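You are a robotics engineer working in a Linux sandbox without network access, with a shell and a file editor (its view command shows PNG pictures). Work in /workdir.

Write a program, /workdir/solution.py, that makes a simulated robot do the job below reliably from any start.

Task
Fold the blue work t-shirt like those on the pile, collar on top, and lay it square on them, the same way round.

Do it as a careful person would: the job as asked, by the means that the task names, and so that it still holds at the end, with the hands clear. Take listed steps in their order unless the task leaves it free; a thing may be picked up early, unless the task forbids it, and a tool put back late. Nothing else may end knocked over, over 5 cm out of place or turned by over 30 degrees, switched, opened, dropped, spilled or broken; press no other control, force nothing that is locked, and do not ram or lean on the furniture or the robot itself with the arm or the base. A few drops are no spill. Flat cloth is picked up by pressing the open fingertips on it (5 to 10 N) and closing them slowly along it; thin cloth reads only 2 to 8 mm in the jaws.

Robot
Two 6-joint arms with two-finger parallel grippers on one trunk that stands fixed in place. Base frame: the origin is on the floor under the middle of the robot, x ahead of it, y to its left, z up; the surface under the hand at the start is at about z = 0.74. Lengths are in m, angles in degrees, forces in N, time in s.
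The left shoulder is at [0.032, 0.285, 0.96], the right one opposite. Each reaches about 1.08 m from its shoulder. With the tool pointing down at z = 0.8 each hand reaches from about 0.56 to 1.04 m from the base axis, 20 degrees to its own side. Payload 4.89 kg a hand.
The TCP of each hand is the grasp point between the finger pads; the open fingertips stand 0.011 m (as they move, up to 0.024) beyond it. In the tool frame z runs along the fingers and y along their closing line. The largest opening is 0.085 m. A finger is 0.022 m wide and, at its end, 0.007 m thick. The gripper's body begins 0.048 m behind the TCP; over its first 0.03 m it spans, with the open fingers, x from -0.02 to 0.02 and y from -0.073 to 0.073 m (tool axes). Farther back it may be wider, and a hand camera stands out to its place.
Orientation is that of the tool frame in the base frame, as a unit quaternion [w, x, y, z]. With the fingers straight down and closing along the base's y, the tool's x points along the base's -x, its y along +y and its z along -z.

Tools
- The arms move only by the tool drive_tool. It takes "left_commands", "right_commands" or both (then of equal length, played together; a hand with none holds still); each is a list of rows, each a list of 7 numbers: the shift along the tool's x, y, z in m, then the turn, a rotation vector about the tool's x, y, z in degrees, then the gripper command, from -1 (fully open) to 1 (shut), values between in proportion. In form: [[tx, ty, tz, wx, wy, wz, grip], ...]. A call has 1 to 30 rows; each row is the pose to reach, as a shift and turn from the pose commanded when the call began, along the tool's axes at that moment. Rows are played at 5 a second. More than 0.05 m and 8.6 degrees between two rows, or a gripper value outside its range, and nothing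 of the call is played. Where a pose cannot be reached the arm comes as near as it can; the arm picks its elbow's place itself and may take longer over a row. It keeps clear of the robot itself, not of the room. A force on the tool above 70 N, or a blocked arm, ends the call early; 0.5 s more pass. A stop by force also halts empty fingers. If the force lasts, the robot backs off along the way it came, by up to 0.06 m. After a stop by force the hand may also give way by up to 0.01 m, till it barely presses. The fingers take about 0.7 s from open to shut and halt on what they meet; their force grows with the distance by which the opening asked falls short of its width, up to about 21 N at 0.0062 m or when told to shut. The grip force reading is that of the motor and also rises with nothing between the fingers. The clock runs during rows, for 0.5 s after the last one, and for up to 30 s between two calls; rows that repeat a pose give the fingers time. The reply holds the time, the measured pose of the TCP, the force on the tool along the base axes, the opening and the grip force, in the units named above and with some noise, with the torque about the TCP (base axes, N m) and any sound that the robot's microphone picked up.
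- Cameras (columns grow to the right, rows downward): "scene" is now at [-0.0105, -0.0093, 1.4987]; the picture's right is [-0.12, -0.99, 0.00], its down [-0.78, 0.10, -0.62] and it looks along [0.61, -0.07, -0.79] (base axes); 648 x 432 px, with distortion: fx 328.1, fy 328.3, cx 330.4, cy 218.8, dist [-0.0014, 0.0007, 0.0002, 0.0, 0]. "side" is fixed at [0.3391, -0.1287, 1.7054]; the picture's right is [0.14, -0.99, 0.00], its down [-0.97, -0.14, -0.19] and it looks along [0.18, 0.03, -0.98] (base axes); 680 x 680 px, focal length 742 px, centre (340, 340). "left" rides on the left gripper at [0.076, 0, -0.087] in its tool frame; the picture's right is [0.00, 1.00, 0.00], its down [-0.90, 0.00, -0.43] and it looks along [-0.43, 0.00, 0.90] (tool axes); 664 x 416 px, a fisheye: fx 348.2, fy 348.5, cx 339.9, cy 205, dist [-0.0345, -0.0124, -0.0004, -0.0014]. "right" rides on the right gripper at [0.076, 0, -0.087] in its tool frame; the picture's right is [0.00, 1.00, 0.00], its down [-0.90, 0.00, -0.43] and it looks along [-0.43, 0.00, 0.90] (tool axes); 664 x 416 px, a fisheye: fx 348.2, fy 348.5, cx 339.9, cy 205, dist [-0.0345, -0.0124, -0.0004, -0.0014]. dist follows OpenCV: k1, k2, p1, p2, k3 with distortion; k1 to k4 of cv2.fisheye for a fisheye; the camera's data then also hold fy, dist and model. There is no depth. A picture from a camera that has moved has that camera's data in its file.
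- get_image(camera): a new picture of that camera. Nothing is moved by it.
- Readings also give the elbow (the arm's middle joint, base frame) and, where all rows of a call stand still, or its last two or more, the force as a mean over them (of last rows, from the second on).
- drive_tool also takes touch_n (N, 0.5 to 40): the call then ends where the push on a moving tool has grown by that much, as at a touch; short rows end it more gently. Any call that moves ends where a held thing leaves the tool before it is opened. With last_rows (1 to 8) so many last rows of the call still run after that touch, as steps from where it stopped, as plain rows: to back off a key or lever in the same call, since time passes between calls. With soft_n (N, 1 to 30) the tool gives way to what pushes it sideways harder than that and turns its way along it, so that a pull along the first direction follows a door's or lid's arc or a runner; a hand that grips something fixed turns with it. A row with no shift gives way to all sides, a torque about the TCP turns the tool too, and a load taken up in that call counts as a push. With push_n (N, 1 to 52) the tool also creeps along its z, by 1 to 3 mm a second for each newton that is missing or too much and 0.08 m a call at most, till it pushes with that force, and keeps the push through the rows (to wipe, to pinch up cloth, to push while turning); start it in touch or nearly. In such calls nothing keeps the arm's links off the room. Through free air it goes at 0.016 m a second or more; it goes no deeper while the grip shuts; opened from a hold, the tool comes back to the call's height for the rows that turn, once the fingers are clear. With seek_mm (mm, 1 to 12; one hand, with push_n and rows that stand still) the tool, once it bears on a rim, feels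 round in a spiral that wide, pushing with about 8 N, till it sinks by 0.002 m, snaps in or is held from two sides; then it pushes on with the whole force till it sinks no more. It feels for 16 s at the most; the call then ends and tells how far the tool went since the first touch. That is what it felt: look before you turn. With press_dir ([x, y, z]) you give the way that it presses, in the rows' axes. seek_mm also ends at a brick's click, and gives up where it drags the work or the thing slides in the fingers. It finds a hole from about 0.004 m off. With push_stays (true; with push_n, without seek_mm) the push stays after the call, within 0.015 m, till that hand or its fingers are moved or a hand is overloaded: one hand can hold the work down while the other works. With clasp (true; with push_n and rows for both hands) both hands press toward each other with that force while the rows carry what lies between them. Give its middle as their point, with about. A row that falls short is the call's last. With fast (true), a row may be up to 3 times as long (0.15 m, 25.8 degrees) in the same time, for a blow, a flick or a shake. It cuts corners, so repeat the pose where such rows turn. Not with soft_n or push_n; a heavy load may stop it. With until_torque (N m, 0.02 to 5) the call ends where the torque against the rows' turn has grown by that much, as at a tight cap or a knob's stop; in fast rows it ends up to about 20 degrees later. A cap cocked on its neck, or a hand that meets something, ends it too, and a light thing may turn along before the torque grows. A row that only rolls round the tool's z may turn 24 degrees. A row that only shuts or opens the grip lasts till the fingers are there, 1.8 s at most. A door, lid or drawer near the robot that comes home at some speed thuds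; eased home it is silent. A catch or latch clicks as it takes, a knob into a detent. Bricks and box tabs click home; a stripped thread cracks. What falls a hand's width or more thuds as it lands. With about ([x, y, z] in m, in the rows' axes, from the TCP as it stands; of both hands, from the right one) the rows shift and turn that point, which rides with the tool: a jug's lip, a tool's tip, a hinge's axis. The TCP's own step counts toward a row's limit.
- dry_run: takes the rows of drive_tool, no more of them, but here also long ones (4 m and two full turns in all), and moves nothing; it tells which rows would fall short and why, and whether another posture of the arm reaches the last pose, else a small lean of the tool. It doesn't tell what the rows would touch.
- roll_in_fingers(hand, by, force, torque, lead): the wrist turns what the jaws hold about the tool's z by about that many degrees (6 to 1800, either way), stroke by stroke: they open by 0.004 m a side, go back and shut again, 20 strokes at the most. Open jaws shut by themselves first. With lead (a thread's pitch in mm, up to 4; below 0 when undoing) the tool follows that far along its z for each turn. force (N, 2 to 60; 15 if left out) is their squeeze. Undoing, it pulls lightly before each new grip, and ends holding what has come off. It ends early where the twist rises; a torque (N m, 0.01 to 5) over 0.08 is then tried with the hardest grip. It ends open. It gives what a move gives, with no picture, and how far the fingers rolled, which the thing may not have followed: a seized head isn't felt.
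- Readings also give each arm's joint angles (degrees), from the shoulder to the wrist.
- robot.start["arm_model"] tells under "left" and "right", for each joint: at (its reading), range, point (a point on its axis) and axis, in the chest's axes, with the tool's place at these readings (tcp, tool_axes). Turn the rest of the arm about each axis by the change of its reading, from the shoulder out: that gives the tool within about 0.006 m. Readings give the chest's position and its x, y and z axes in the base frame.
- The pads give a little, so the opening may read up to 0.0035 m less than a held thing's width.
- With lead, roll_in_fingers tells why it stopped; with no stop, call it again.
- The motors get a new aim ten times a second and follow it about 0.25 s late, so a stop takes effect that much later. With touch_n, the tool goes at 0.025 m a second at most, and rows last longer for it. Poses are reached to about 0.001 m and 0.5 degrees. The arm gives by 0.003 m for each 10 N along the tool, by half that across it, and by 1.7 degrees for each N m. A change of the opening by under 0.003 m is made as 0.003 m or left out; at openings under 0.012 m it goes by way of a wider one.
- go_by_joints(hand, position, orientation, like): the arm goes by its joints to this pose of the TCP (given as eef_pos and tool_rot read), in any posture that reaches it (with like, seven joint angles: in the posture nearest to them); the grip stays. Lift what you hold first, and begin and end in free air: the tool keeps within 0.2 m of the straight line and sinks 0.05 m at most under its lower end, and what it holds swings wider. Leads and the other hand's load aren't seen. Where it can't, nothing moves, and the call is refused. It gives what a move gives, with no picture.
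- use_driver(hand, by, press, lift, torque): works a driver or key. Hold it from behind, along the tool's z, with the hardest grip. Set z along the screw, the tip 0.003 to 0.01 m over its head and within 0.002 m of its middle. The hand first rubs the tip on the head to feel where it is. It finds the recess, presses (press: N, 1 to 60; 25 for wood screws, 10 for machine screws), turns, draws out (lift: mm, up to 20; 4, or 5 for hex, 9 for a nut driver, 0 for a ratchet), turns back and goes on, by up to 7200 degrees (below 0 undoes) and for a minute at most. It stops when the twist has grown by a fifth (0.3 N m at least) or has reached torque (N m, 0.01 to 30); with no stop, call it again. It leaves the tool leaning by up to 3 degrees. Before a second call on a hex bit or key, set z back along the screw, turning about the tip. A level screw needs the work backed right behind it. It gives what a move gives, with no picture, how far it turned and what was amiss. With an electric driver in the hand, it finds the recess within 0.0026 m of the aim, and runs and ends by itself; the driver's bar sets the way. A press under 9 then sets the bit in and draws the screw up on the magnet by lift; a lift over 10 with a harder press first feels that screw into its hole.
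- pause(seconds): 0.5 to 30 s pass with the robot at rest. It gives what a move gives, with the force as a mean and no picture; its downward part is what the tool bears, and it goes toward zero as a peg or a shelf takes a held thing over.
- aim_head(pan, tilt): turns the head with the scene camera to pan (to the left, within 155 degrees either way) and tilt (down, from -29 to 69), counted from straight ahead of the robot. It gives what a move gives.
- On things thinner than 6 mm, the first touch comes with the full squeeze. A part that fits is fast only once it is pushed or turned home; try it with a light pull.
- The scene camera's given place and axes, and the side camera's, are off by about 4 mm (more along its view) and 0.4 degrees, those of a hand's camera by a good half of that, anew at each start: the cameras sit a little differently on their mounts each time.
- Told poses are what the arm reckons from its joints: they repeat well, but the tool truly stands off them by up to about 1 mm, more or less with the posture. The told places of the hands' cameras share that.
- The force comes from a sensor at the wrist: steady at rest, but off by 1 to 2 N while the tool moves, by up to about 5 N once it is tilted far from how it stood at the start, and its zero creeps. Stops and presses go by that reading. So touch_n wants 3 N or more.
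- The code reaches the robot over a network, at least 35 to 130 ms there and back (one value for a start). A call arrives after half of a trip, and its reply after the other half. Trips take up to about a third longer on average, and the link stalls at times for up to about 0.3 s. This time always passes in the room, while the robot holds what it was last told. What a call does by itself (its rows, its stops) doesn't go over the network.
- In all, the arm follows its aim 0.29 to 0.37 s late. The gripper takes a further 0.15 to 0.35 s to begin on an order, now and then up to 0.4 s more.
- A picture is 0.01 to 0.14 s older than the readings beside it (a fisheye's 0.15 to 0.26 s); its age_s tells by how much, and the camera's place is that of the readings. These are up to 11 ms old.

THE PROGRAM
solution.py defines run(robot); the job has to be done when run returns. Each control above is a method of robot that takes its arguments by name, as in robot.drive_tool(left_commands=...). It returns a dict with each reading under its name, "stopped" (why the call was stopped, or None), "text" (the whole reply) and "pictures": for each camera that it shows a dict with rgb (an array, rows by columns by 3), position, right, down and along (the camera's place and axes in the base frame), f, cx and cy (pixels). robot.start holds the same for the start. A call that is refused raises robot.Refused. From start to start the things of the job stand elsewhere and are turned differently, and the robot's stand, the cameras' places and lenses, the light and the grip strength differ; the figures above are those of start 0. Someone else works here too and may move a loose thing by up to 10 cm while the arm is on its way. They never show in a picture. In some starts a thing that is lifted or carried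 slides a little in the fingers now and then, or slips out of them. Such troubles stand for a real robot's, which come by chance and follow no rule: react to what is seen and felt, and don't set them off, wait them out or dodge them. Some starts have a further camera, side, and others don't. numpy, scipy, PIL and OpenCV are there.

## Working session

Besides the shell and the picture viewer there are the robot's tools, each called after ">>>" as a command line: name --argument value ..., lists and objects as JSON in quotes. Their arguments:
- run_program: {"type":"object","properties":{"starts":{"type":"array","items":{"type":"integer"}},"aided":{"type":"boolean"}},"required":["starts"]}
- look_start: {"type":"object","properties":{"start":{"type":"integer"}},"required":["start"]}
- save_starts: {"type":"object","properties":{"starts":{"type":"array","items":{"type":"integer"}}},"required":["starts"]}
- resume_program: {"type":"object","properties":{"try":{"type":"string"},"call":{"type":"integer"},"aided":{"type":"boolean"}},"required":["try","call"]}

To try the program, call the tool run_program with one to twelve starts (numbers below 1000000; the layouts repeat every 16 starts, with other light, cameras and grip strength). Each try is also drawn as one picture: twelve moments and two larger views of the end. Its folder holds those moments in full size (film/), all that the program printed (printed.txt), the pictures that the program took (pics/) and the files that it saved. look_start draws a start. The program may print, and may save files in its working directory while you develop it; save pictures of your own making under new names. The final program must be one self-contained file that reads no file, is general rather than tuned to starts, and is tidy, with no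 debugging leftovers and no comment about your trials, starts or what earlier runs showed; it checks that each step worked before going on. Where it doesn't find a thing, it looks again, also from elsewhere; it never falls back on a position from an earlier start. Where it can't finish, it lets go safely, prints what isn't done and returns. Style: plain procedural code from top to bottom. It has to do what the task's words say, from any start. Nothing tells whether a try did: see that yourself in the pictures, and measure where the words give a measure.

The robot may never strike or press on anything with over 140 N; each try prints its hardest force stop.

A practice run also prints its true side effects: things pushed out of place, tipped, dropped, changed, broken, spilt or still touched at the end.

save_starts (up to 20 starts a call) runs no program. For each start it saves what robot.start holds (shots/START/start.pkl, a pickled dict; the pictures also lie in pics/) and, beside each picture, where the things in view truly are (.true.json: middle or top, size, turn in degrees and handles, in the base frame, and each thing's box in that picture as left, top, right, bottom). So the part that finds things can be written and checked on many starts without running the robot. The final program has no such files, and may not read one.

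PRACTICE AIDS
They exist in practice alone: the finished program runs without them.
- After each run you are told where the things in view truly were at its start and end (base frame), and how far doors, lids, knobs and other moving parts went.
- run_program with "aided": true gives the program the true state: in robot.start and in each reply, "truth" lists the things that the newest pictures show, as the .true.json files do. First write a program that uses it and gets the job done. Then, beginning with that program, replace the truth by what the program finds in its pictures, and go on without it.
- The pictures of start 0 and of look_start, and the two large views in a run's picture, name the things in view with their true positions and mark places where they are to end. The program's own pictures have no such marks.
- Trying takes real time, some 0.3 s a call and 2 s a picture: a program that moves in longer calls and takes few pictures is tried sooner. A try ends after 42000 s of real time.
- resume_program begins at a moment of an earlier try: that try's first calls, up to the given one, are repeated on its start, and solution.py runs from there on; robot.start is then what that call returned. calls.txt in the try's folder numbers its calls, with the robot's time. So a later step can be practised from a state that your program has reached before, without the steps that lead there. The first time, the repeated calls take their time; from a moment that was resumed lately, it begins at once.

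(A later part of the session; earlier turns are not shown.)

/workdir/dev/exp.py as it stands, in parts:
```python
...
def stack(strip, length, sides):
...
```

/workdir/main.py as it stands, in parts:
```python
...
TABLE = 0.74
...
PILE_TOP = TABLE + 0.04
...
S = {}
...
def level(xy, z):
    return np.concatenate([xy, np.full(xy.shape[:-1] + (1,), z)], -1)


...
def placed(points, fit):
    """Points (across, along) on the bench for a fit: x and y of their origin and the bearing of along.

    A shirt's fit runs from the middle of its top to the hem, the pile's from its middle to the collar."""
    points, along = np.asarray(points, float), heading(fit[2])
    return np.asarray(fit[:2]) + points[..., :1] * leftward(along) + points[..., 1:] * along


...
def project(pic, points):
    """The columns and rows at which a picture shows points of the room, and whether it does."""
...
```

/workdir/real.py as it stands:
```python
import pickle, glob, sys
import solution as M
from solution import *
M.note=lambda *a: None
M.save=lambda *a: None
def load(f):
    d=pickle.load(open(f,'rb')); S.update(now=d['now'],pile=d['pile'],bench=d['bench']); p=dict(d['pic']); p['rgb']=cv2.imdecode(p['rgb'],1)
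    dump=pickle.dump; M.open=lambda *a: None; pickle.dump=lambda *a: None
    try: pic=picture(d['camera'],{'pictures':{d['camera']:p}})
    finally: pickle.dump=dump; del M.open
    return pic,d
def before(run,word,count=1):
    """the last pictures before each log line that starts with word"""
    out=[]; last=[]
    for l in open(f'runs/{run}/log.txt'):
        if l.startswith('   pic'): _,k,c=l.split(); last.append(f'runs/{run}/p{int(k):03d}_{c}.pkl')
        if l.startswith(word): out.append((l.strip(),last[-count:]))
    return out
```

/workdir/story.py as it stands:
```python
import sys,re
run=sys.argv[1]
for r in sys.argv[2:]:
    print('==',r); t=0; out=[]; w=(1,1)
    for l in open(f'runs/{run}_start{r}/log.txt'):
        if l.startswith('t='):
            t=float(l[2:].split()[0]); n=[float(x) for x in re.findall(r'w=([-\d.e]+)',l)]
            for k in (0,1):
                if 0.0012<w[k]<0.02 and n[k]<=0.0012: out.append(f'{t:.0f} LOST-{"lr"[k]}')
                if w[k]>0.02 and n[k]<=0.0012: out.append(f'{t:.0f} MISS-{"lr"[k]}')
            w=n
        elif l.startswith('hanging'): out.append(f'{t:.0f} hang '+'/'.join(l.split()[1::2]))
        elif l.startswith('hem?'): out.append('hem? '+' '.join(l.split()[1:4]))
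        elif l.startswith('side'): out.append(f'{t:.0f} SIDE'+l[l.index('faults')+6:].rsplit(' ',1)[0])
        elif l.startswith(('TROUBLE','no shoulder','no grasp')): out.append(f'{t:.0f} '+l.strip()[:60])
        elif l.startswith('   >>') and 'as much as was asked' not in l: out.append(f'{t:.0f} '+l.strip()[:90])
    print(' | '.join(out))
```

```bash
cd /workdir && export OMP_NUM_THREADS=1 OPENBLAS_NUM_THREADS=1 && python3 outl.py 035 "top view" -1 81 83 84 85 86 87 88 89 91 92 93 94 && cp v/m0.png v/a.png && python3 outl.py 035 "top view" 1 83 84 85 88 89 91 93 94 && cp v/m0.png v/b.png && python3 story.py 035 81 83 84 85 86 87 88 89 91 92 93 94
```

```text
81 L [135, 129, 129, 131, 131] R [-137, -146, -154, -159, -152] ext [135, -159, -182, 188] out [5, 10, 2, 11] box [369, 292] 0.7 fill 0.92 mine [-4, 5] -0.9
      [[-130, -178], [119, -171], [-163, 145], [112, 170]] neck [-9, 180] H [34, 121] [-88, 122]
83 L [127, 126, 131, 132, 132] R [-159, -164, -163, -163, -150] ext [133, -166, -187, 177] out [6, 4, 3, 21] box [362, 299] -1.5 fill 0.91 mine [-4, 1] 0.4
      [[-154, -166], [102, -180], [-165, 145], [131, 131]] neck [-16, 164] H [40, 141] [-132, 152]
84 L [133, 133, 142, 148, 137] R [-138, -139, -148, -152, -150] ext [148, -156, -186, 190] out [10, 9, 3, 20] box [378, 302] 1.6 fill 0.88 mine [-7, 2] -0.6
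      [[-129, -162], [134, -172], [-148, 154], [144, 154]] neck [11, 176] H [49, 145] [-107, 128]
85 L [127, 121, 126, 136, 135] R [-136, -145, -153, -153, -151] ext [138, -157, -188, 185] out [12, 6, 3, 20] box [371, 296] 1.1 fill 0.89 mine [-8, 5] 0.3
      [[-133, -171], [120, -171], [-141, 148], [137, 154]] neck [-8, 170] H [39, 141] [-107, 125]
86 L [143, 141, 141, 145, 143] R [-130, -133, -138, -145, -143] ext [146, -150, -182, 187] out [5, 14, 3, 18] box [368, 296] 1.9 fill 0.90 mine [0, 8] -0.2
      [[-135, -174], [138, -162], [-156, 139], [132, 168]] neck [-1, 176] H [38, 139] [-95, 102]
87 L [130, 137, 143, 151, 138] R [-128, -135, -142, -148, -144] ext [153, -150, -180, 182] out [14, 10, 2, 11] box [360, 304] 2.9 fill 0.89 mine [0, 9] -0.6
      [[-126, -164], [122, -161], [-145, 174], [129, 182]] neck [-17, 194] H [141, 143] [-98, 124]
88 L [133, 129, 130, 131, 130] R [-137, -143, -154, -157, -154] ext [134, -159, -187, 179] out [5, 9, 3, 13] box [365, 291] 1.8 fill 0.92 mine [-4, 2] 0.2
      [[-131, -167], [132, -164], [-161, 148], [116, 161]] neck [-39, 176] H [37, 104] [-127, 111]
89 L [132, 134, 137, 142, 140] R [-138, -137, -141, -145, -147] ext [145, -150, -185, 183] out [9, 10, 3, 12] box [364, 294] 2.1 fill 0.93 mine [-3, 4] -0.1
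      [[-133, -174], [124, -167], [-151, 154], [138, 167]] neck [-9, 181] H [91, 112] [-90, 112]
91 L [138, 136, 138, 140, 138] R [-131, -128, -138, -146, -147] ext [142, -149, -188, 176] out [5, 13, 4, 14] box [364, 291] -0.5 fill 0.90 mine [-4, 2] 0.0
      [[-121, -177], [138, -166], [-148, 146], [135, 156]] neck [0, 171] H [51, 126] [-105, 120]
92 L [125, 126, 130, 135, 141] R [-136, -140, -148, -147, -145] ext [141, -151, -182, 182] out [12, 6, 2, 15] box [361, 293] -1.0 fill 0.91 mine [-3, 6] 0.4
      [[-132, -177], [123, -174], [-132, 152], [128, 147]] neck [-1, 165] H [42, 132] [-111, 136]
93 L [131, 131, 138, 145, 148] R [-132, -141, -150, -156, -144] ext [152, -159, -182, 196] out [15, 15, 2, 16] box [378, 308] -2.2 fill 0.88 mine [-3, 6] 0.1
      [[-118, -164], [124, -171], [-127, 169], [151, 146]] neck [8, 187] H [79, 146] [-140, 129]
94 L [128, 127, 131, 133, 133] R [-141, -144, -147, -152, -142] ext [135, -154, -185, 188] out [6, 9, 3, 14] box [373, 289] 0.0 fill 0.92 mine [-2, 3] -0.7
      [[-137, -177], [119, -160], [-135, 175], [127, 170]] neck [-16, 186] H [63, 150] [-77, 105]
83 L [127, 126, 130, 134, 135] R [-158, -160, -163, -160, -147] ext [135, -165, -198, 162] out [7, 6, 8, 15] box [358, 301] 1.2 fill 0.90 mine [-3, 2] 0.7
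      [[-154, -183], [112, -170], [-163, 137], [109, 133]] neck [-50, 153] H [50, 139] [-90, 106]
84 L [135, 132, 133, 133, 133] R [-138, -148, -160, -156, -150] ext [136, -169, -188, 181] out [4, 17, 3, 11] box [363, 305] 2.0 fill 0.91 mine [-6, 2] -0.6
      [[-125, -183], [131, -162], [-168, 150], [117, 166]] neck [-37, 178] H [73, 131] [-129, 124]
85 L [127, 121, 126, 131, 135] R [-143, -146, -153, -160, -151] ext [137, -160, -184, 196] out [10, 11, 2, 25] box [378, 298] 0.8 fill 0.87 mine [-6, 5] 0.3
      [[-137, -179], [119, -161], [-145, 152], [132, 161]] neck [-25, 176] H [67, 154] [-101, 111]
88 L [126, 131, 141, 151, 141] R [-140, -144, -153, -157, -147] ext [151, -159, -189, 184] out [14, 10, 3, 18] box [371, 309] 1.1 fill 0.88 mine [-4, 2] -0.2
      [[-138, -177], [118, -179], [-154, 147], [143, 149]] neck [-14, 172] H [90, 130] [-69, 131]
89 L [132, 137, 144, 152, 140] R [-133, -139, -145, -150, -146] ext [154, -152, -184, 190] out [13, 9, 3, 18] box [373, 306] -1.2 fill 0.88 mine [-2, 4] -0.1
      [[-129, -171], [129, -169], [-148, 159], [149, 152]] neck [9, 180] H [88, 133] [-97, 119]
91 L [129, 132, 133, 138, 138] R [-131, -138, -152, -154, -148] ext [139, -162, -185, 182] out [7, 16, 1, 12] box [368, 300] -1.5 fill 0.90 mine [-4, 4] -0.3
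      [[-125, -170], [130, -162], [-145, 160], [140, 162]] neck [-7, 185] H [50, 129] [-132, 108]
93 L [133, 133, 140, 146, 145] R [-132, -137, -149, -160, -148] ext [148, -162, -183, 195] out [11, 15, 3, 20] box [376, 310] -2.8 fill 0.87 mine [-4, 7] 0.1
      [[-116, -179], [137, -164], [-167, 142], [143, 173]] neck [0, 189] H [76, 118] [-127, 108]
94 L [134, 137, 146, 148, 141] R [-129, -139, -148, -152, -146] ext [154, -154, -197, 176] out [13, 10, 5, 23] box [366, 307] 3.8 fill 0.88 mine [-1, 3] -0.2
      [[-124, -186], [122, -183], [-156, 135], [149, 142]] neck [-4, 161] H [88, 134] [-83, 116]
== 81
21 hang 0.776/0.0 | 39 hang 0.376/0.743 | 60 hang 0.44/0.611 | 80 hang 0.696/0.443 | 104 hang 0.632/0.629 | 118 SIDE [1.471, -5.71, 0.606, 1.599, 5.12] face False | 132 hang 0.76/0.0 | 150 hang 0.392/0.738 | 170 hang 0.644/0.435 | 190 hang 0.508/0.718 | hem? 0.333 0.002 0.009 | 211 hang 0.632/0.465 | hem? 0.373 0.011 0.042 | 237 hang 0.508/0.64 | 251 SIDE [1.232, -0.543, 0.628, -0.196, 0.24] face True | 265 hang 0.488/0.642 | 276 SIDE [0.0, -0.373, 0.23, 0.3, 1.08] face False | 287 hang 0.508/0.645 | 300 SIDE [0.0, -0.2, 0.451, 0.199, 0.68] face True | 313 hang 0.588/0.656 | 323 SIDE [0.452, -1.045, 2.558, -1.198, 5.0] face False | 337 hang 0.688/0.0 | 356 hang 0.396/0.71 | 377 hang 0.612/0.552 | 398 hang 0.516/0.708 | hem? 0.345 0.002 0.01 | 419 hang 0.624/0.471 | hem? 0.433 0.011 0.048 | 445 hang 0.508/0.628 | 460 SIDE [0.417, -0.177, 0.034, -0.098, 0.56] face True | 472 hang 0.456/0.645 | 482 SIDE [0.286, 0.089, 0.207, -0.105, 0.68] face False | 486 >> stops so far: 1, the hardest at 75 N / stopped in row 5 (left hand): the force on the t | 489 >> stops so far: 1, the hardest at 75 N | 490 >> stops so far: 1, the hardest at 75 N | 492 >> stops so far: 1, the hardest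 at 75 N | 498 >> stops so far: 1, the hardest at 75 N | 500 >> stops so far: 1, the hardest at 75 N | 502 >> stops so far: 1, the hardest at 75 N | 504 >> stops so far: 1, the hardest at 75 N | 507 >> stops so far: 1, the hardest at 75 N | 509 >> stops so far: 1, the hardest at 75 N | 511 >> stops so far: 1, the hardest at 75 N | 517 >> stops so far: 1, the hardest at 75 N | 520 >> stops so far: 1, the hardest at 75 N | 523 >> stops so far: 1, the hardest at 75 N | 526 >> stops so far: 1, the hardest at 75 N | 528 >> stops so far: 1, the hardest at 75 N | 530 >> stops so far: 1, the hardest at 75 N | 532 >> stops so far: 1, the hardest at 75 N | 535 >> stops so far: 1, the hardest at 75 N | 542 >> stops so far: 1, the hardest at 75 N | 545 >> stops so far: 1, the hardest at 75 N | 551 >> stops so far: 1, the hardest at 75 N | 553 >> stops so far: 1, the hardest at 75 N | 556 >> stops so far: 1, the hardest at 75 N | 559 >> stops so far: 1, the hardest at 75 N | 561 TROUBLE the collar is out of place | 561 >> stops so far: 1, the hardest at 75 N
== 83
21 hang 0.704/0.0 | 38 hang 0.432/0.694 | 60 hang 0.532/0.563 | hem? 0.398 0.007 0.034 | 81 hang 0.624/0.483 | 104 hang 0.536/0.635 | 118 SIDE [0.466, -0.101, 0.061, -0.244, 0.72] face True | 129 hang 0.456/0.626 | 141 SIDE [0.0, -0.112, 0.145, 0.122, 0.32] face False | 232 TROUBLE once more | 265 >> stopped in row 3 (right hand): the held thing left the tool; the commanded pose is now  | 290 hang 0.624/0.0 | 306 hang 0.36/0.627 | 327 hang 0.56/0.645 | hem? 0.459 0.002 0.008 | 348 hang 0.636/0.481 | 372 hang 0.516/0.627 | 389 SIDE [0.481, -0.424, 0.39, -0.221, 0.68] face True | 401 hang 0.568/0.637 | 413 SIDE [0.197, -0.852, 2.076, -0.901, 4.52] face False | 426 hang 0.744/0.0 | 446 hang 0.412/0.776 | 468 hang 0.648/0.516 |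 488 hang 0.512/0.711 | hem? 0.449 0.003 0.01 | 509 hang 0.632/0.477 | 533 hang 0.524/0.652 | 548 SIDE [0.318, 0.021, 0.021, -0.289, 1.16] face True | 560 hang 0.464/0.652 | 570 SIDE [0.56, 0.143, 0.26, -0.066, 0.68] face False | 668 >> stopped in row 3 (right hand): the held thing left the tool; the commanded pose is now 
== 84
21 hang 0.716/0.0 | 39 hang 0.412/0.696 | 61 hang 0.536/0.561 | hem? 0.399 0.006 0.04 | 83 hang 0.624/0.486 | 105 hang 0.532/0.631 | 121 SIDE [0.808, -0.422, 0.241, -0.154, 0.64] face True | 131 hang 0.452/0.629 | 142 SIDE [0.029, 0.053, 0.123, 0.101, 0.76] face False | 234 TROUBLE once more | 284 >> stopped in row 4 (right hand): the held thing left the tool; the commanded pose is now  | 286 LOST-r | 308 hang 0.62/0.0 | 327 hang 0.408/0.66 | 348 hang 0.556/0.595 | hem? 0.469 0.003 0.01 | 368 hang 0.62/0.483 | 391 hang 0.52/0.615 | 404 SIDE [0.646, -1.01, 0.515, -0.345, 1.16] face True | 417 hang 0.528/0.625 | 428 SIDE [0.0, -0.401, 0.171, 0.395, 1.08] face False | 440 hang 0.528/0.655 | 451 SIDE [0.0, -0.201, 0.226, 0.108, 0.36] face True | 462 hang 0.452/0.643 | 474 SIDE [0.307, 0.209, 0.309, -0.027, 0.68] face False
== 85
21 hang 0.668/0.0 | 40 hang 0.488/0.676 | hem? 0.329 0.002 0.019 | 61 hang 0.512/0.693 | hem? 0.46 0.002 0.016 | 81 hang 0.628/0.473 | 103 hang 0.52/0.612 | 118 SIDE [1.042, -0.795, 0.268, -0.064, 0.68] face True | 131 hang 0.532/0.651 | 142 SIDE [0.0, 0.024, 0.185, 0.399, 1.08] face False | 154 hang 0.544/0.668 | 165 SIDE [0.0, -0.09, 0.224, 0.34, 0.84] face True | 176 hang 0.472/0.65 | 187 SIDE [0.0, 0.199, 0.255, 0.118, 0.36] face False | 279 TROUBLE once more | 316 hang 0.64/0.0 | 334 hang 0.364/0.651 | 356 hang 0.544/0.611 | hem? 0.456 0.004 0.018 | 377 hang 0.612/0.466 | 398 hang 0.528/0.614 | 413 SIDE [0.0, -0.232, 0.101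, -0.001, 0.44] face True | 424 hang 0.476/0.65 | 434 SIDE [0.055, 0.105, 0.214, 0.117, 0.6] face False
== 86
30 hang 0.748/0.0 | 49 hang 0.396/0.753 | 71 hang 0.548/0.503 | 95 hang 0.492/0.681 | hem? 0.325 0.003 0.029 | 118 hang 0.532/0.665 | 141 hang 0.524/0.741 | hem? 0.348 0.003 0.021 | 165 hang 0.648/0.432 | hem? 0.405 0.016 0.073 | 188 hang 0.484/0.615 | 203 SIDE [0.0, -1.481, 0.224, 0.15, 1.96] face False | 210 >> stopped in row 5 (right hand): the held thing left the tool; the commanded pose is now  | 212 LOST-r | 221 hang 0.768/0.0 | 240 hang 0.36/0.747 | 261 hang 0.624/0.449 | hem? 0.416 0.015 0.066 | 283 hang 0.384/0.675 | 307 hang 0.38/0.658 | 330 hang 0.664/0.474 | 336 no shoulder [0.505, 0.295] [0.529, 0.214] | 352 hang 0.428/0.707 | 374 hang 0.368/0.757 | 396 hang 0.604/0.447 | hem? 0.424 0.022 0.069 | 408 >> right hand out of reach, approached as far as the arm can: row 5 (row 5: the arm would  | 410 >> right hand out of reach, approached as far as the arm can: row 1 (row 1: the arm would  | 412 >> right hand out of reach, approached as far as the arm can: row 6 (row 6: the arm would  | 415 >> right hand out of reach, approached as far as the arm can: row 1 (row 1: the arm would  | 418 >> right hand out of reach, approached as far as the arm can: row 5 (row 5: the arm would  | 420 >> right hand out of reach, approached as far as the arm can: row 1 (row 1: the arm would  | 427 hang 0.868/0.0 | 447 hang 0.444/0.838 | 469 hang 0.512/0.728 | hem? 0.361 0.001 0.006 | 490 hang 0.64/0.47 | 515 hang 0.532/0.651 | 529 SIDE [0.0, -0.194, 0.072, 0.259, 1.0] face False | 540 >> stopped in row 2 (left hand): the held thing left the tool; the commanded pose is now t | 542 LOST-l | 548 hang 0.792/0.0 | 567 hang 0.376/0.781 | 588 hang 0.576/0.537 | hem? 0.373 0.002 0.004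 | 610 hang 0.604/0.472 | hem? 0.41 0.008 0.057 | 632 hang 0.572/0.616 | 647 SIDE [0.0, -0.209, 0.069, 0.693, 2.48] face True | 658 hang 0.452/0.65 | 668 SIDE [0.623, -0.028, 0.225, -0.111, 0.36] face False
== 87
18 >> stopped in row 3 (right hand): the held thing left the tool; the commanded pose is now  | 19 LOST-r | 40 hang 0.712/0.0 | 60 hang 0.428/0.689 | 81 hang 0.568/0.467 | 104 hang 0.548/0.607 | 128 hang 0.476/0.714 | hem? 0.419 0.091 0.098 | 149 hang 0.516/0.699 | hem? 0.44 0.004 0.011 | 171 hang 0.656/0.448 | 194 hang 0.564/0.609 | 210 SIDE [0.0, -3.281, 0.341, 1.517, 3.12] face False | 223 hang 0.832/0.0 | 243 hang 0.452/0.819 | 266 hang 0.68/0.541 | 288 hang 0.512/0.704 | hem? 0.464 0.002 0.012 | 309 hang 0.612/0.472 | 333 hang 0.536/0.611 | 348 SIDE [0.0, -1.109, 0.313, 0.155, 2.64] face True | 363 hang 0.528/0.655 | 375 SIDE [0.0, -0.769, 0.288, 0.304, 0.76] face False | 387 hang 0.54/0.658 | 398 SIDE [0.0, -0.475, 0.33, 0.01, 0.8] face True | 409 hang 0.464/0.64 | 420 SIDE [0.0, -0.477, 0.306, -0.034, 0.56] face False | 520 TROUBLE the collar is out of place
== 88
30 hang 0.732/0.0 | 48 hang 0.436/0.706 | 69 hang 0.536/0.595 | hem? 0.454 0.003 0.019 | 89 hang 0.652/0.47 | 112 hang 0.512/0.618 | 126 SIDE [0.576, -0.543, 0.06, -0.037, 0.6] face True | 138 hang 0.456/0.644 | 148 SIDE [0.493, 0.038, 0.282, -0.064, 0.52] face False | 246 TROUBLE once more | 276 >> stopped in row 3 (right hand): the held thing left the tool; the commanded pose is now  | 293 >> stopped in row 4 (right hand): the held thing left the tool; the commanded pose is now  | 294 LOST-r | 310 >> stopped in row 5 (right hand): the held thing left the tool; the commanded pose is now  | 312 MISS-r | 326 >> stopped in row 4 (right hand): the held thing left the tool; the commanded pose is now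  | 328 LOST-r | 348 hang 0.492/0.0 | 366 hang 0.336/0.485 | 386 hang 0.548/0.454 | 407 hang 0.328/0.571 | 428 hang 0.312/0.658 | 449 hang 0.564/0.403 | 472 hang 0.488/0.715 | hem? 0.463 0.006 0.014 | 496 hang 0.608/0.473 | 519 hang 0.5/0.639 | 533 SIDE [0.447, -0.433, 0.369, -0.099, 1.04] face True | 545 hang 0.444/0.628 | 555 SIDE [0.0, -0.19, 0.557, 0.067, 0.96] face False | 654 TROUBLE the collar is out of place | 663 >> stopped in row 3 (right hand): the held thing left the tool; the commanded pose is now 
== 89
20 hang 0.744/0.0 | 37 >> stopped in row 3 (left hand): the held thing left the tool; the commanded pose is now t | 39 LOST-l | 48 hang 0.744/0.0 | 66 hang 0.38/0.72 | 86 hang 0.532/0.542 | hem? 0.426 0.003 0.045 | 109 hang 0.608/0.471 | 133 hang 0.516/0.614 | 149 SIDE [0.0, -0.266, 0.22, -0.072, 0.6] face True | 160 hang 0.452/0.644 | 169 SIDE [0.469, 0.262, 0.211, 0.021, 0.32] face False | 258 TROUBLE once more | 288 >> stopped in row 3 (right hand): the held thing left the tool; the commanded pose is now  | 307 hang 0.756/0.0 | 324 hang 0.416/0.701 | 346 hang 0.488/0.603 | 368 hang 0.388/0.803 | 388 hang 0.524/0.631 | hem? 0.465 0.002 0.012 | 408 hang 0.668/0.473 | hem? 0.431 0.012 0.077 | 431 hang 0.524/0.613 | 445 SIDE [0.0, -0.563, 0.138, 0.611, 1.84] face False | 457 hang 0.528/0.648 | 468 SIDE [0.0, -0.296, 0.28, 0.021, 0.48] face True | 479 hang 0.448/0.662 | 489 SIDE [0.407, 0.221, 0.227, 0.083, 0.36] face False | 581 TROUBLE the shirt does not lie square on the pile | 590 >> stopped in row 3 (right hand): the held thing left the tool; the commanded pose is now 
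== 91
20 hang 0.628/0.0 | 37 hang 0.368/0.586 | 60 hang 0.604/0.462 | hem? 0.47 0.004 0.018 | 81 hang 0.692/0.468 | hem? 0.392 0.017 0.081 | 105 hang 0.48/0.627 | 120 SIDE [0.0, -0.952, 0.352, 0.155, 0.96] face False | 133 hang 0.52/0.644 | 145 SIDE [0.0, -0.221, 0.435, 0.151, 1.44] face True | 157 hang 0.436/0.645 | 168 SIDE [0.0, 0.081, 0.458, 0.077, 0.24] face False | 261 TROUBLE once more | 299 hang 0.372/0.0 | 320 hang 0.376/0.437 | 340 hang 0.528/0.584 | 362 hang 0.396/0.804 | 383 hang 0.516/0.717 | hem? 0.467 0.002 0.009 | 403 hang 0.648/0.473 | 425 hang 0.52/0.615 | 438 SIDE [0.0, -0.415, 0.097, 0.211, 1.28] face False | 450 hang 0.54/0.663 | 461 SIDE [0.0, 0.01, 0.304, 0.072, 0.64] face True | 472 hang 0.464/0.656 | 483 SIDE [0.0, 0.152, 0.321, 0.062, 0.4] face False
== 92
17 >> stopped in row 3 (right hand): the held thing left the tool; the commanded pose is now  | 18 LOST-r | 36 hang 0.712/0.0 | 54 hang 0.336/0.709 | 75 hang 0.432/0.648 | 96 hang 0.704/0.468 | hem? 0.4 0.014 0.089 | 119 hang 0.468/0.613 | 133 SIDE [0.0, -0.581, 0.845, 0.072, 2.76] face True | 144 hang 0.42/0.609 | 154 SIDE [0.553, -0.351, 0.683, 0.119, 0.56] face False | 164 LOST-l | 164 TROUBLE the cloth was lost on the way | 201 hang 0.744/0.0 | 222 hang 0.364/0.776 | 243 hang 0.636/0.456 | hem? 0.377 0.029 0.093 | 265 hang 0.38/0.655 | 286 hang 0.384/0.731 | 306 hang 0.644/0.458 | 328 hang 0.496/0.68 | hem? 0.485 0.032 0.072 | 349 hang 0.652/0.45 | hem? 0.331 0.002 0.02 | 371 hang 0.44/0.794 | 392 hang 0.696/0.56 | 414 hang 0.512/0.698 | hem? 0.469 0.003 0.01 | 435 hang 0.648/0.477 | 459 hang 0.536/0.611 | 473 SIDE [0.0, -0.168, 0.071, 0.354, 1.48] face False | 484 hang 0.524/0.646 | 495 SIDE [0.0, 0.006, 0.102, 0.03, 0.4] face True | 506 hang 0.44/0.646 | 516 SIDE [0.036, 0.057, 0.217, 0.047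, 0.64] face False
== 93
21 hang 0.744/0.0 | 39 hang 0.336/0.703 | 61 hang 0.584/0.46 | 84 hang 0.576/0.597 | 108 hang 0.476/0.707 | hem? 0.338 0.002 0.013 | 129 hang 0.516/0.708 | hem? 0.459 0.003 0.015 | 150 hang 0.628/0.481 | 174 hang 0.54/0.627 | 189 SIDE [0.0, -0.02, 0.082, 0.192, 0.96] face False | 200 hang 0.532/0.657 | 211 SIDE [0.056, -0.246, 0.361, -0.022, 0.44] face True | 223 hang 0.444/0.648 | 234 SIDE [0.208, 0.083, 0.442, 0.035, 0.8] face False | 316 TROUBLE once more | 355 hang 0.704/0.0 | 374 hang 0.444/0.721 | 394 hang 0.532/0.689 | hem? 0.438 0.003 0.018 | 417 hang 0.624/0.46 | 441 hang 0.528/0.627 | 455 SIDE [0.533, -0.356, 0.224, 0.027, 0.36] face True | 468 hang 0.464/0.656 | 478 SIDE [0.141, 0.039, 0.232, -0.029, 0.2] face False | 564 TROUBLE the shirt does not lie square on the pile
== 94
22 hang 0.696/0.0 | 41 hang 0.436/0.7 | 61 hang 0.548/0.549 | hem? 0.412 0.005 0.036 | 85 hang 0.656/0.468 | hem? 0.441 0.009 0.076 | 110 hang 0.544/0.635 | 125 SIDE [0.0, -0.303, 0.267, 0.06, 1.16] face True | 138 hang 0.464/0.649 | 147 SIDE [0.055, 0.245, 0.274, -0.062, 0.32] face False | 244 TROUBLE once more | 276 >> stopped in row 3 (right hand): the held thing left the tool; the commanded pose is now  | 328 hang 0.576/0.0 | 351 hang 0.396/0.575 | 375 hang 0.42/0.794 | 396 hang 0.528/0.621 | hem? 0.464 0.003 0.008 | 418 hang 0.624/0.482 | 444 hang 0.54/0.653 | 459 SIDE [0.0, -0.276, 0.249, -0.049, 1.04] face True | 471 hang 0.468/0.656 | 481 SIDE [0.0, 0.026, 0.159, 0.025, 0.24] face False | 586 >> stopped in row 3 (right hand): the held thing left the tool; the commanded pose is now 
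```

View /workdir/v/a.png

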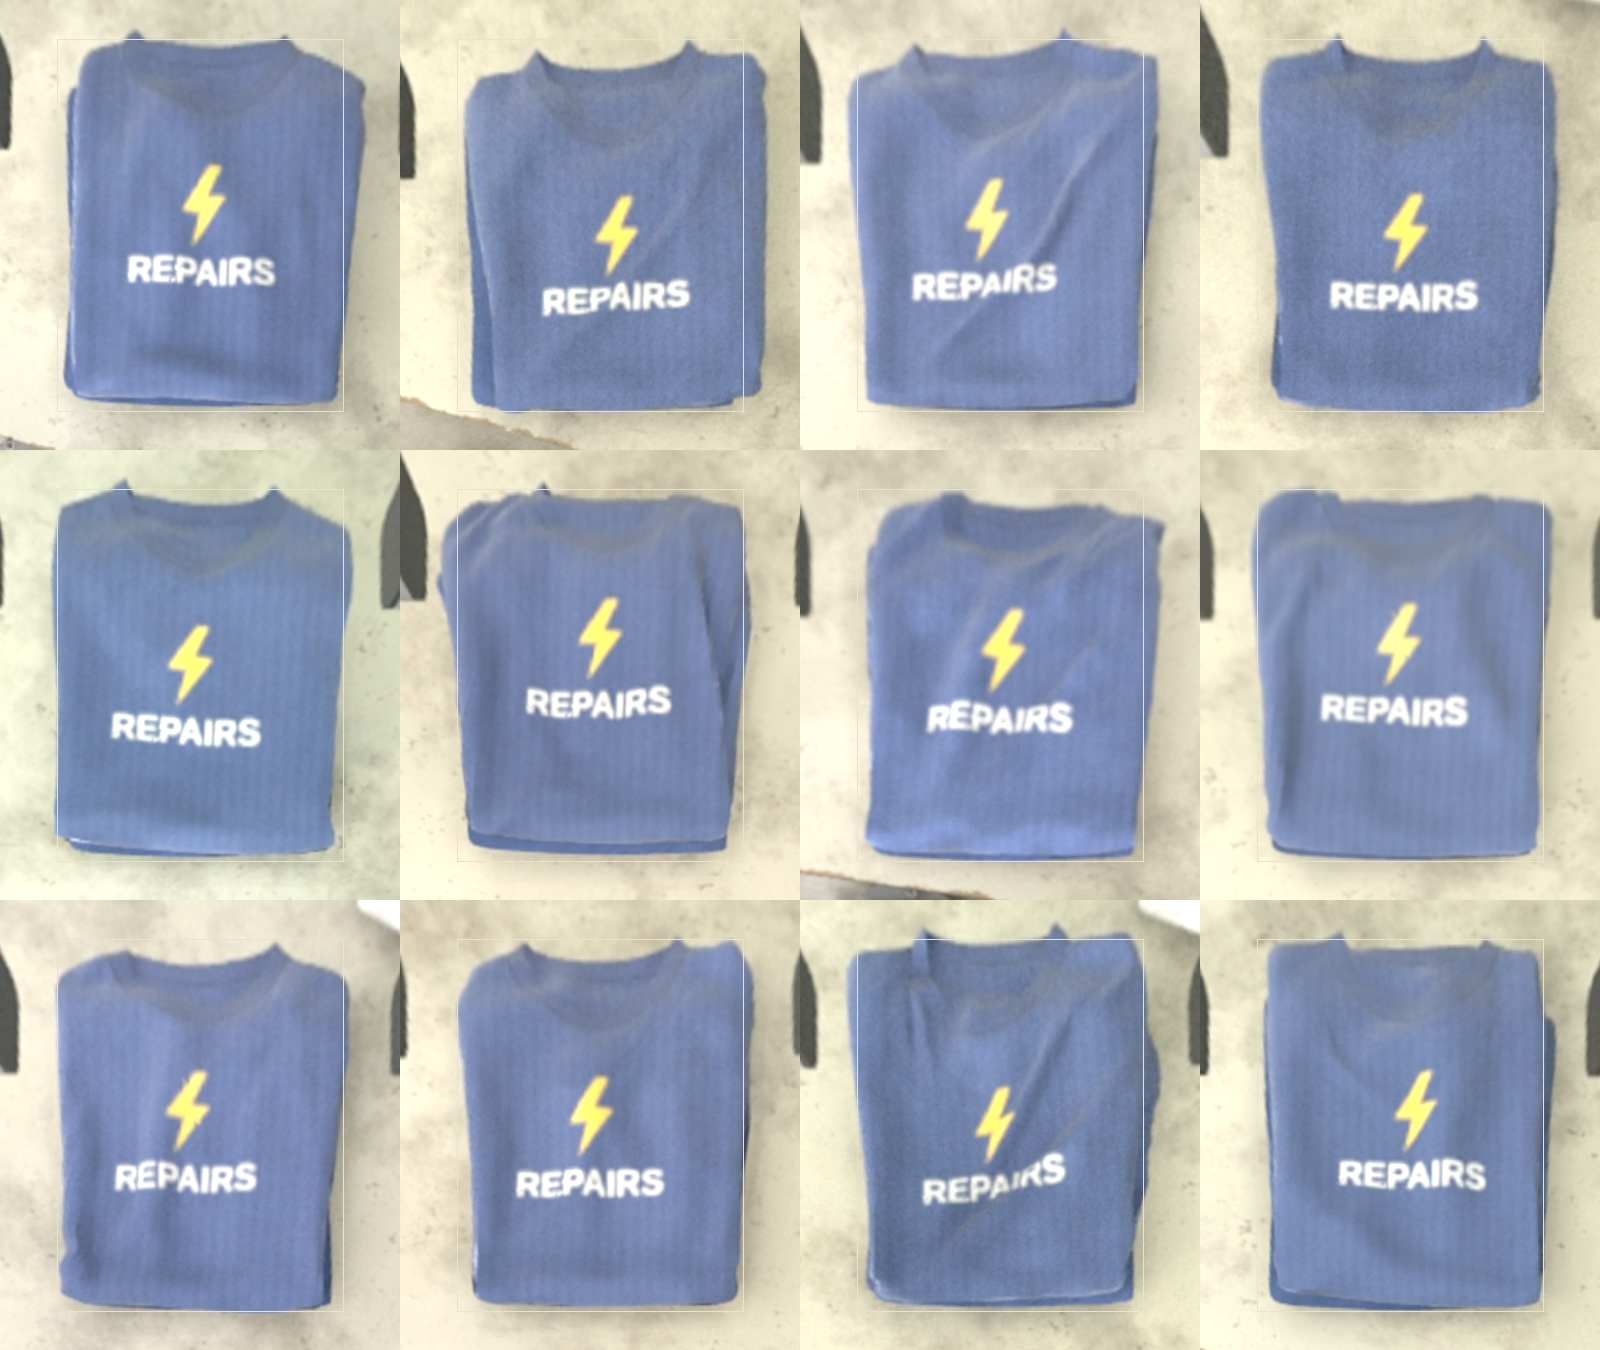

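View /workdir/v/b.png

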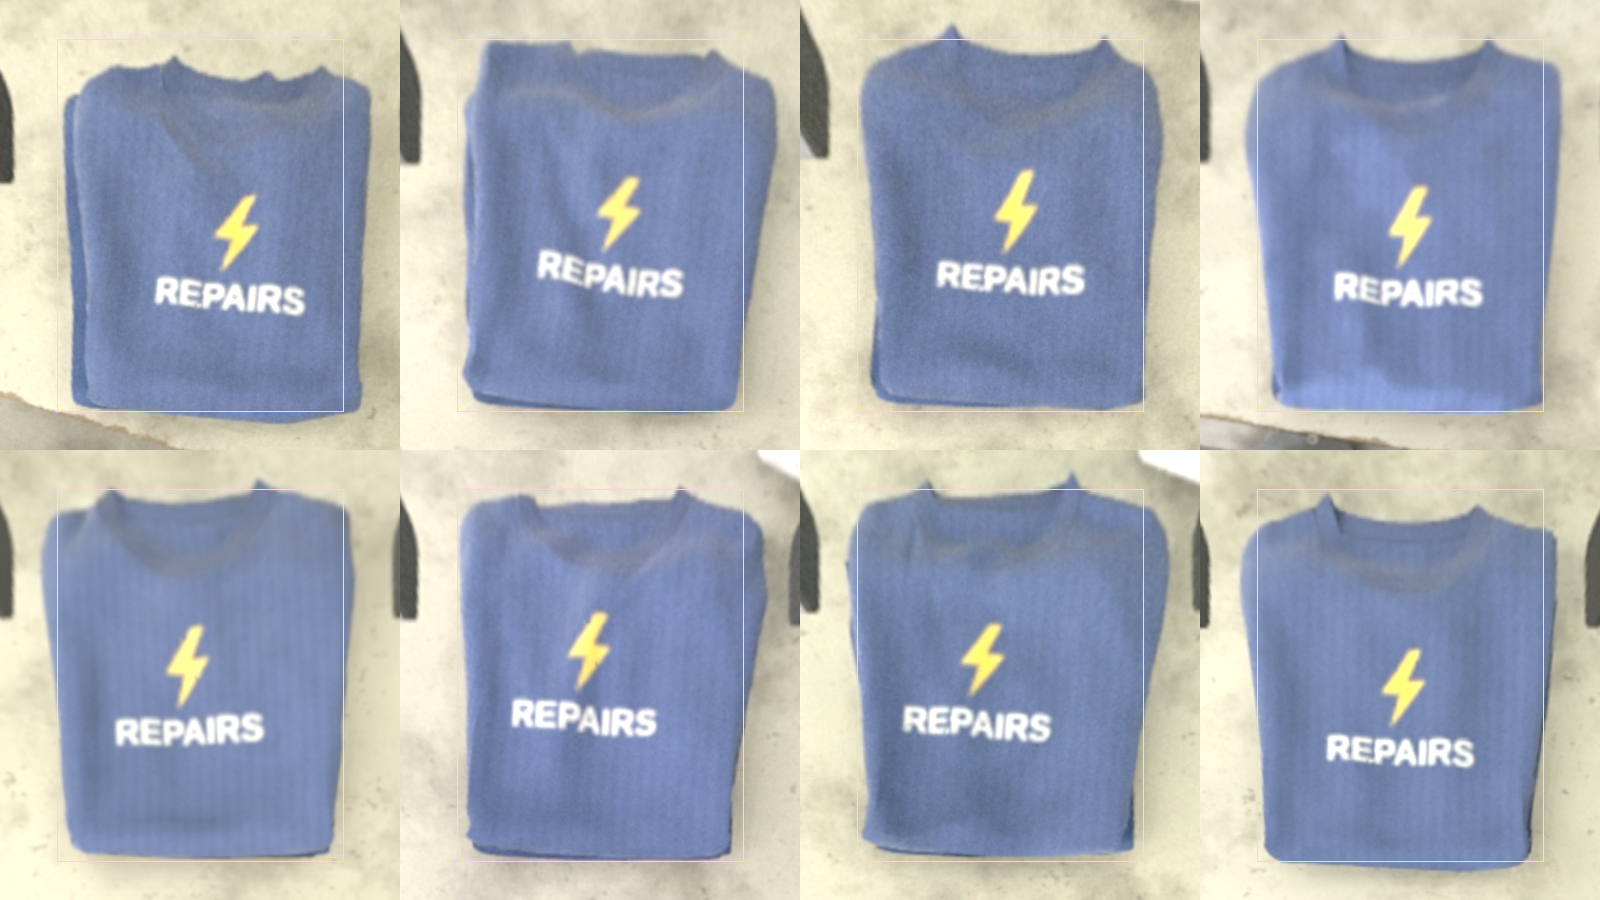

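```bash
cd /workdir && ls runs/035_start88 | grep "^d" | tr '\n' ' '; cat tv.py; ls runs/035_start88/film | head -20; ls runs/035_start88/pics | wc -l; ls runs/035_start88/pics | sed -n 100,130p
```

```text
d001_tip.png d002_hem.png d003_collar.png d004_front.png d005_flat.png d006_strip.png d007_left_look.png d008_right_look.png d009_left_hem.png d010_right_hem.png d011_pile.png d012_pile.png d013_collar.png d014_tip.png d015_tip.png d016_tip.png d017_tip.png d018_tip.png d019_hem.png d020_collar.png d021_front.png d022_flat.png d023_strip.png d024_left_look.png d025_right_look.png d026_left_hem.png d027_right_hem.png d028_pile.png d029_pile.png d030_collar.png d031_head_end.png import sys,glob,cv2,numpy as np
# tv.py COLS RUN:K:N,N,... ; crops top views round the shirt
C=int(sys.argv[1]); ims=[]
for a in sys.argv[2:]:
    run,k,ns=a.split(':')
    for n in ns.split(','):
        f=glob.glob(f'runs/{run}_start{k}/d{int(n):03d}*')[0]; im=cv2.imread(f)
        m=(im[...,0]<10)&(im[...,2]>250)
        ys,xs=np.nonzero(m); cy,cx=(ys.min()+ys.max())//2,(xs.min()+xs.max())//2
        im=cv2.copyMakeBorder(im,200,200,200,200,0)[cy+200-150:cy+200+150,cx+200-170:cx+200+170]
        im=(255*(im/255.)**0.6).astype('u1'); W=1800//C; im=cv2.resize(im,(W,W*300//340),interpolation=cv2.INTER_CUBIC)
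        cv2.putText(im,k+' '+f.split('/')[-1][:-4],(5,20),0,0.6,(0,0,255),2); ims.append(im)
while len(ims)%C: ims.append(ims[0]*0)
cv2.imwrite('v/m0.png',np.vstack([np.hstack(ims[i:i+C]) for i in range(0,len(ims),C)]))
00_0s.png
01_55s.png
02_88s.png
03_155s.png
04_241s.png
05_318s.png
06_354s.png
07_414s.png
08_457s.png
09_545s.png
10_608s.png
11_672s.png
240
163_right.png
181_right.json
181_right.png
185_scene.json
185_scene.png
187_right.json
187_right.png
189_right.json
189_right.png
196_scene.json
196_scene.png
198_scene.json
198_scene.png
200_right.json
200_right.png
202_right.json
202_right.png
209_scene.json
209_scene.png
211_scene.json
211_scene.png
213_right.json
213_right.png
215_right.json
215_right.png
221_scene.json
221_scene.png
223_scene.json
223_scene.png
225_right.json
225_right.png
```

```bash
cd /workdir && export OMP_NUM_THREADS=1 OPENBLAS_NUM_THREADS=1 && cat > t43.py <<'EOF'
# t43.py RUN K:I ... : strip (top, bottom), packet and stack of go I side by side
import sys
from real import *
run=sys.argv[1]; out=[]
def enh(im):
    g=im.astype('f4').mean(2); m=np.median(g[g.shape[0]//3:-g.shape[0]//3,g.shape[1]//3:-g.shape[1]//3]); g=cv2.GaussianBlur(g,(0,0),0.9)
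    return cv2.cvtColor(np.clip(128+(g/m-1)*420,0,255).astype('u1'),cv2.COLOR_GRAY2BGR)
def rect(pic,fit,al,z):
    ac=np.arange(-0.19,0.19,0.001); P=np.stack(np.meshgrid(ac,al),-1)
    u,v,ok=project(pic,level(placed(P,fit),z)); u[~ok]=-9
    return cv2.remap(pic['rgb'][...,::-1].copy(),u.astype('f4'),v.astype('f4'),cv2.INTER_LINEAR)
for a in sys.argv[2:]:
    k,i=a.split(':'); i=int(i); r=f'{run}_start{k}'
    l,fs=before(r,'strip',2)[i]; fit=np.array(eval(l[6:l.index(']')+1]))
    A=enh(rect(load(fs[0])[0],fit,np.arange(-0.03,0.34,0.001),TABLE+.006)); B=enh(rect(load(fs[1])[0],fit,np.arange(0.34,0.71,0.001),TABLE+.006))
    pic,d=load(before(r,'top view')[2*i+1][1][0]); C=enh(rect(pic,S['pile'],np.arange(0.21,-0.21,-0.001),PILE_TOP+.012))
    im=np.vstack([A,B,C]); cv2.putText(im,a,(5,25),0,0.8,(0,0,255),2); out.append(im)
cv2.imwrite('v/m0.png',np.hstack(out))
EOF
python3 t43.py 035 88:0 89:0 93:0 94:0 87:0 && cp v/m0.png v/a.png && python3 t43.py 035 81:0 91:1 94:1 84:1 93:1 && cp v/m0.png v/b.png
```

```text
(no output)
```

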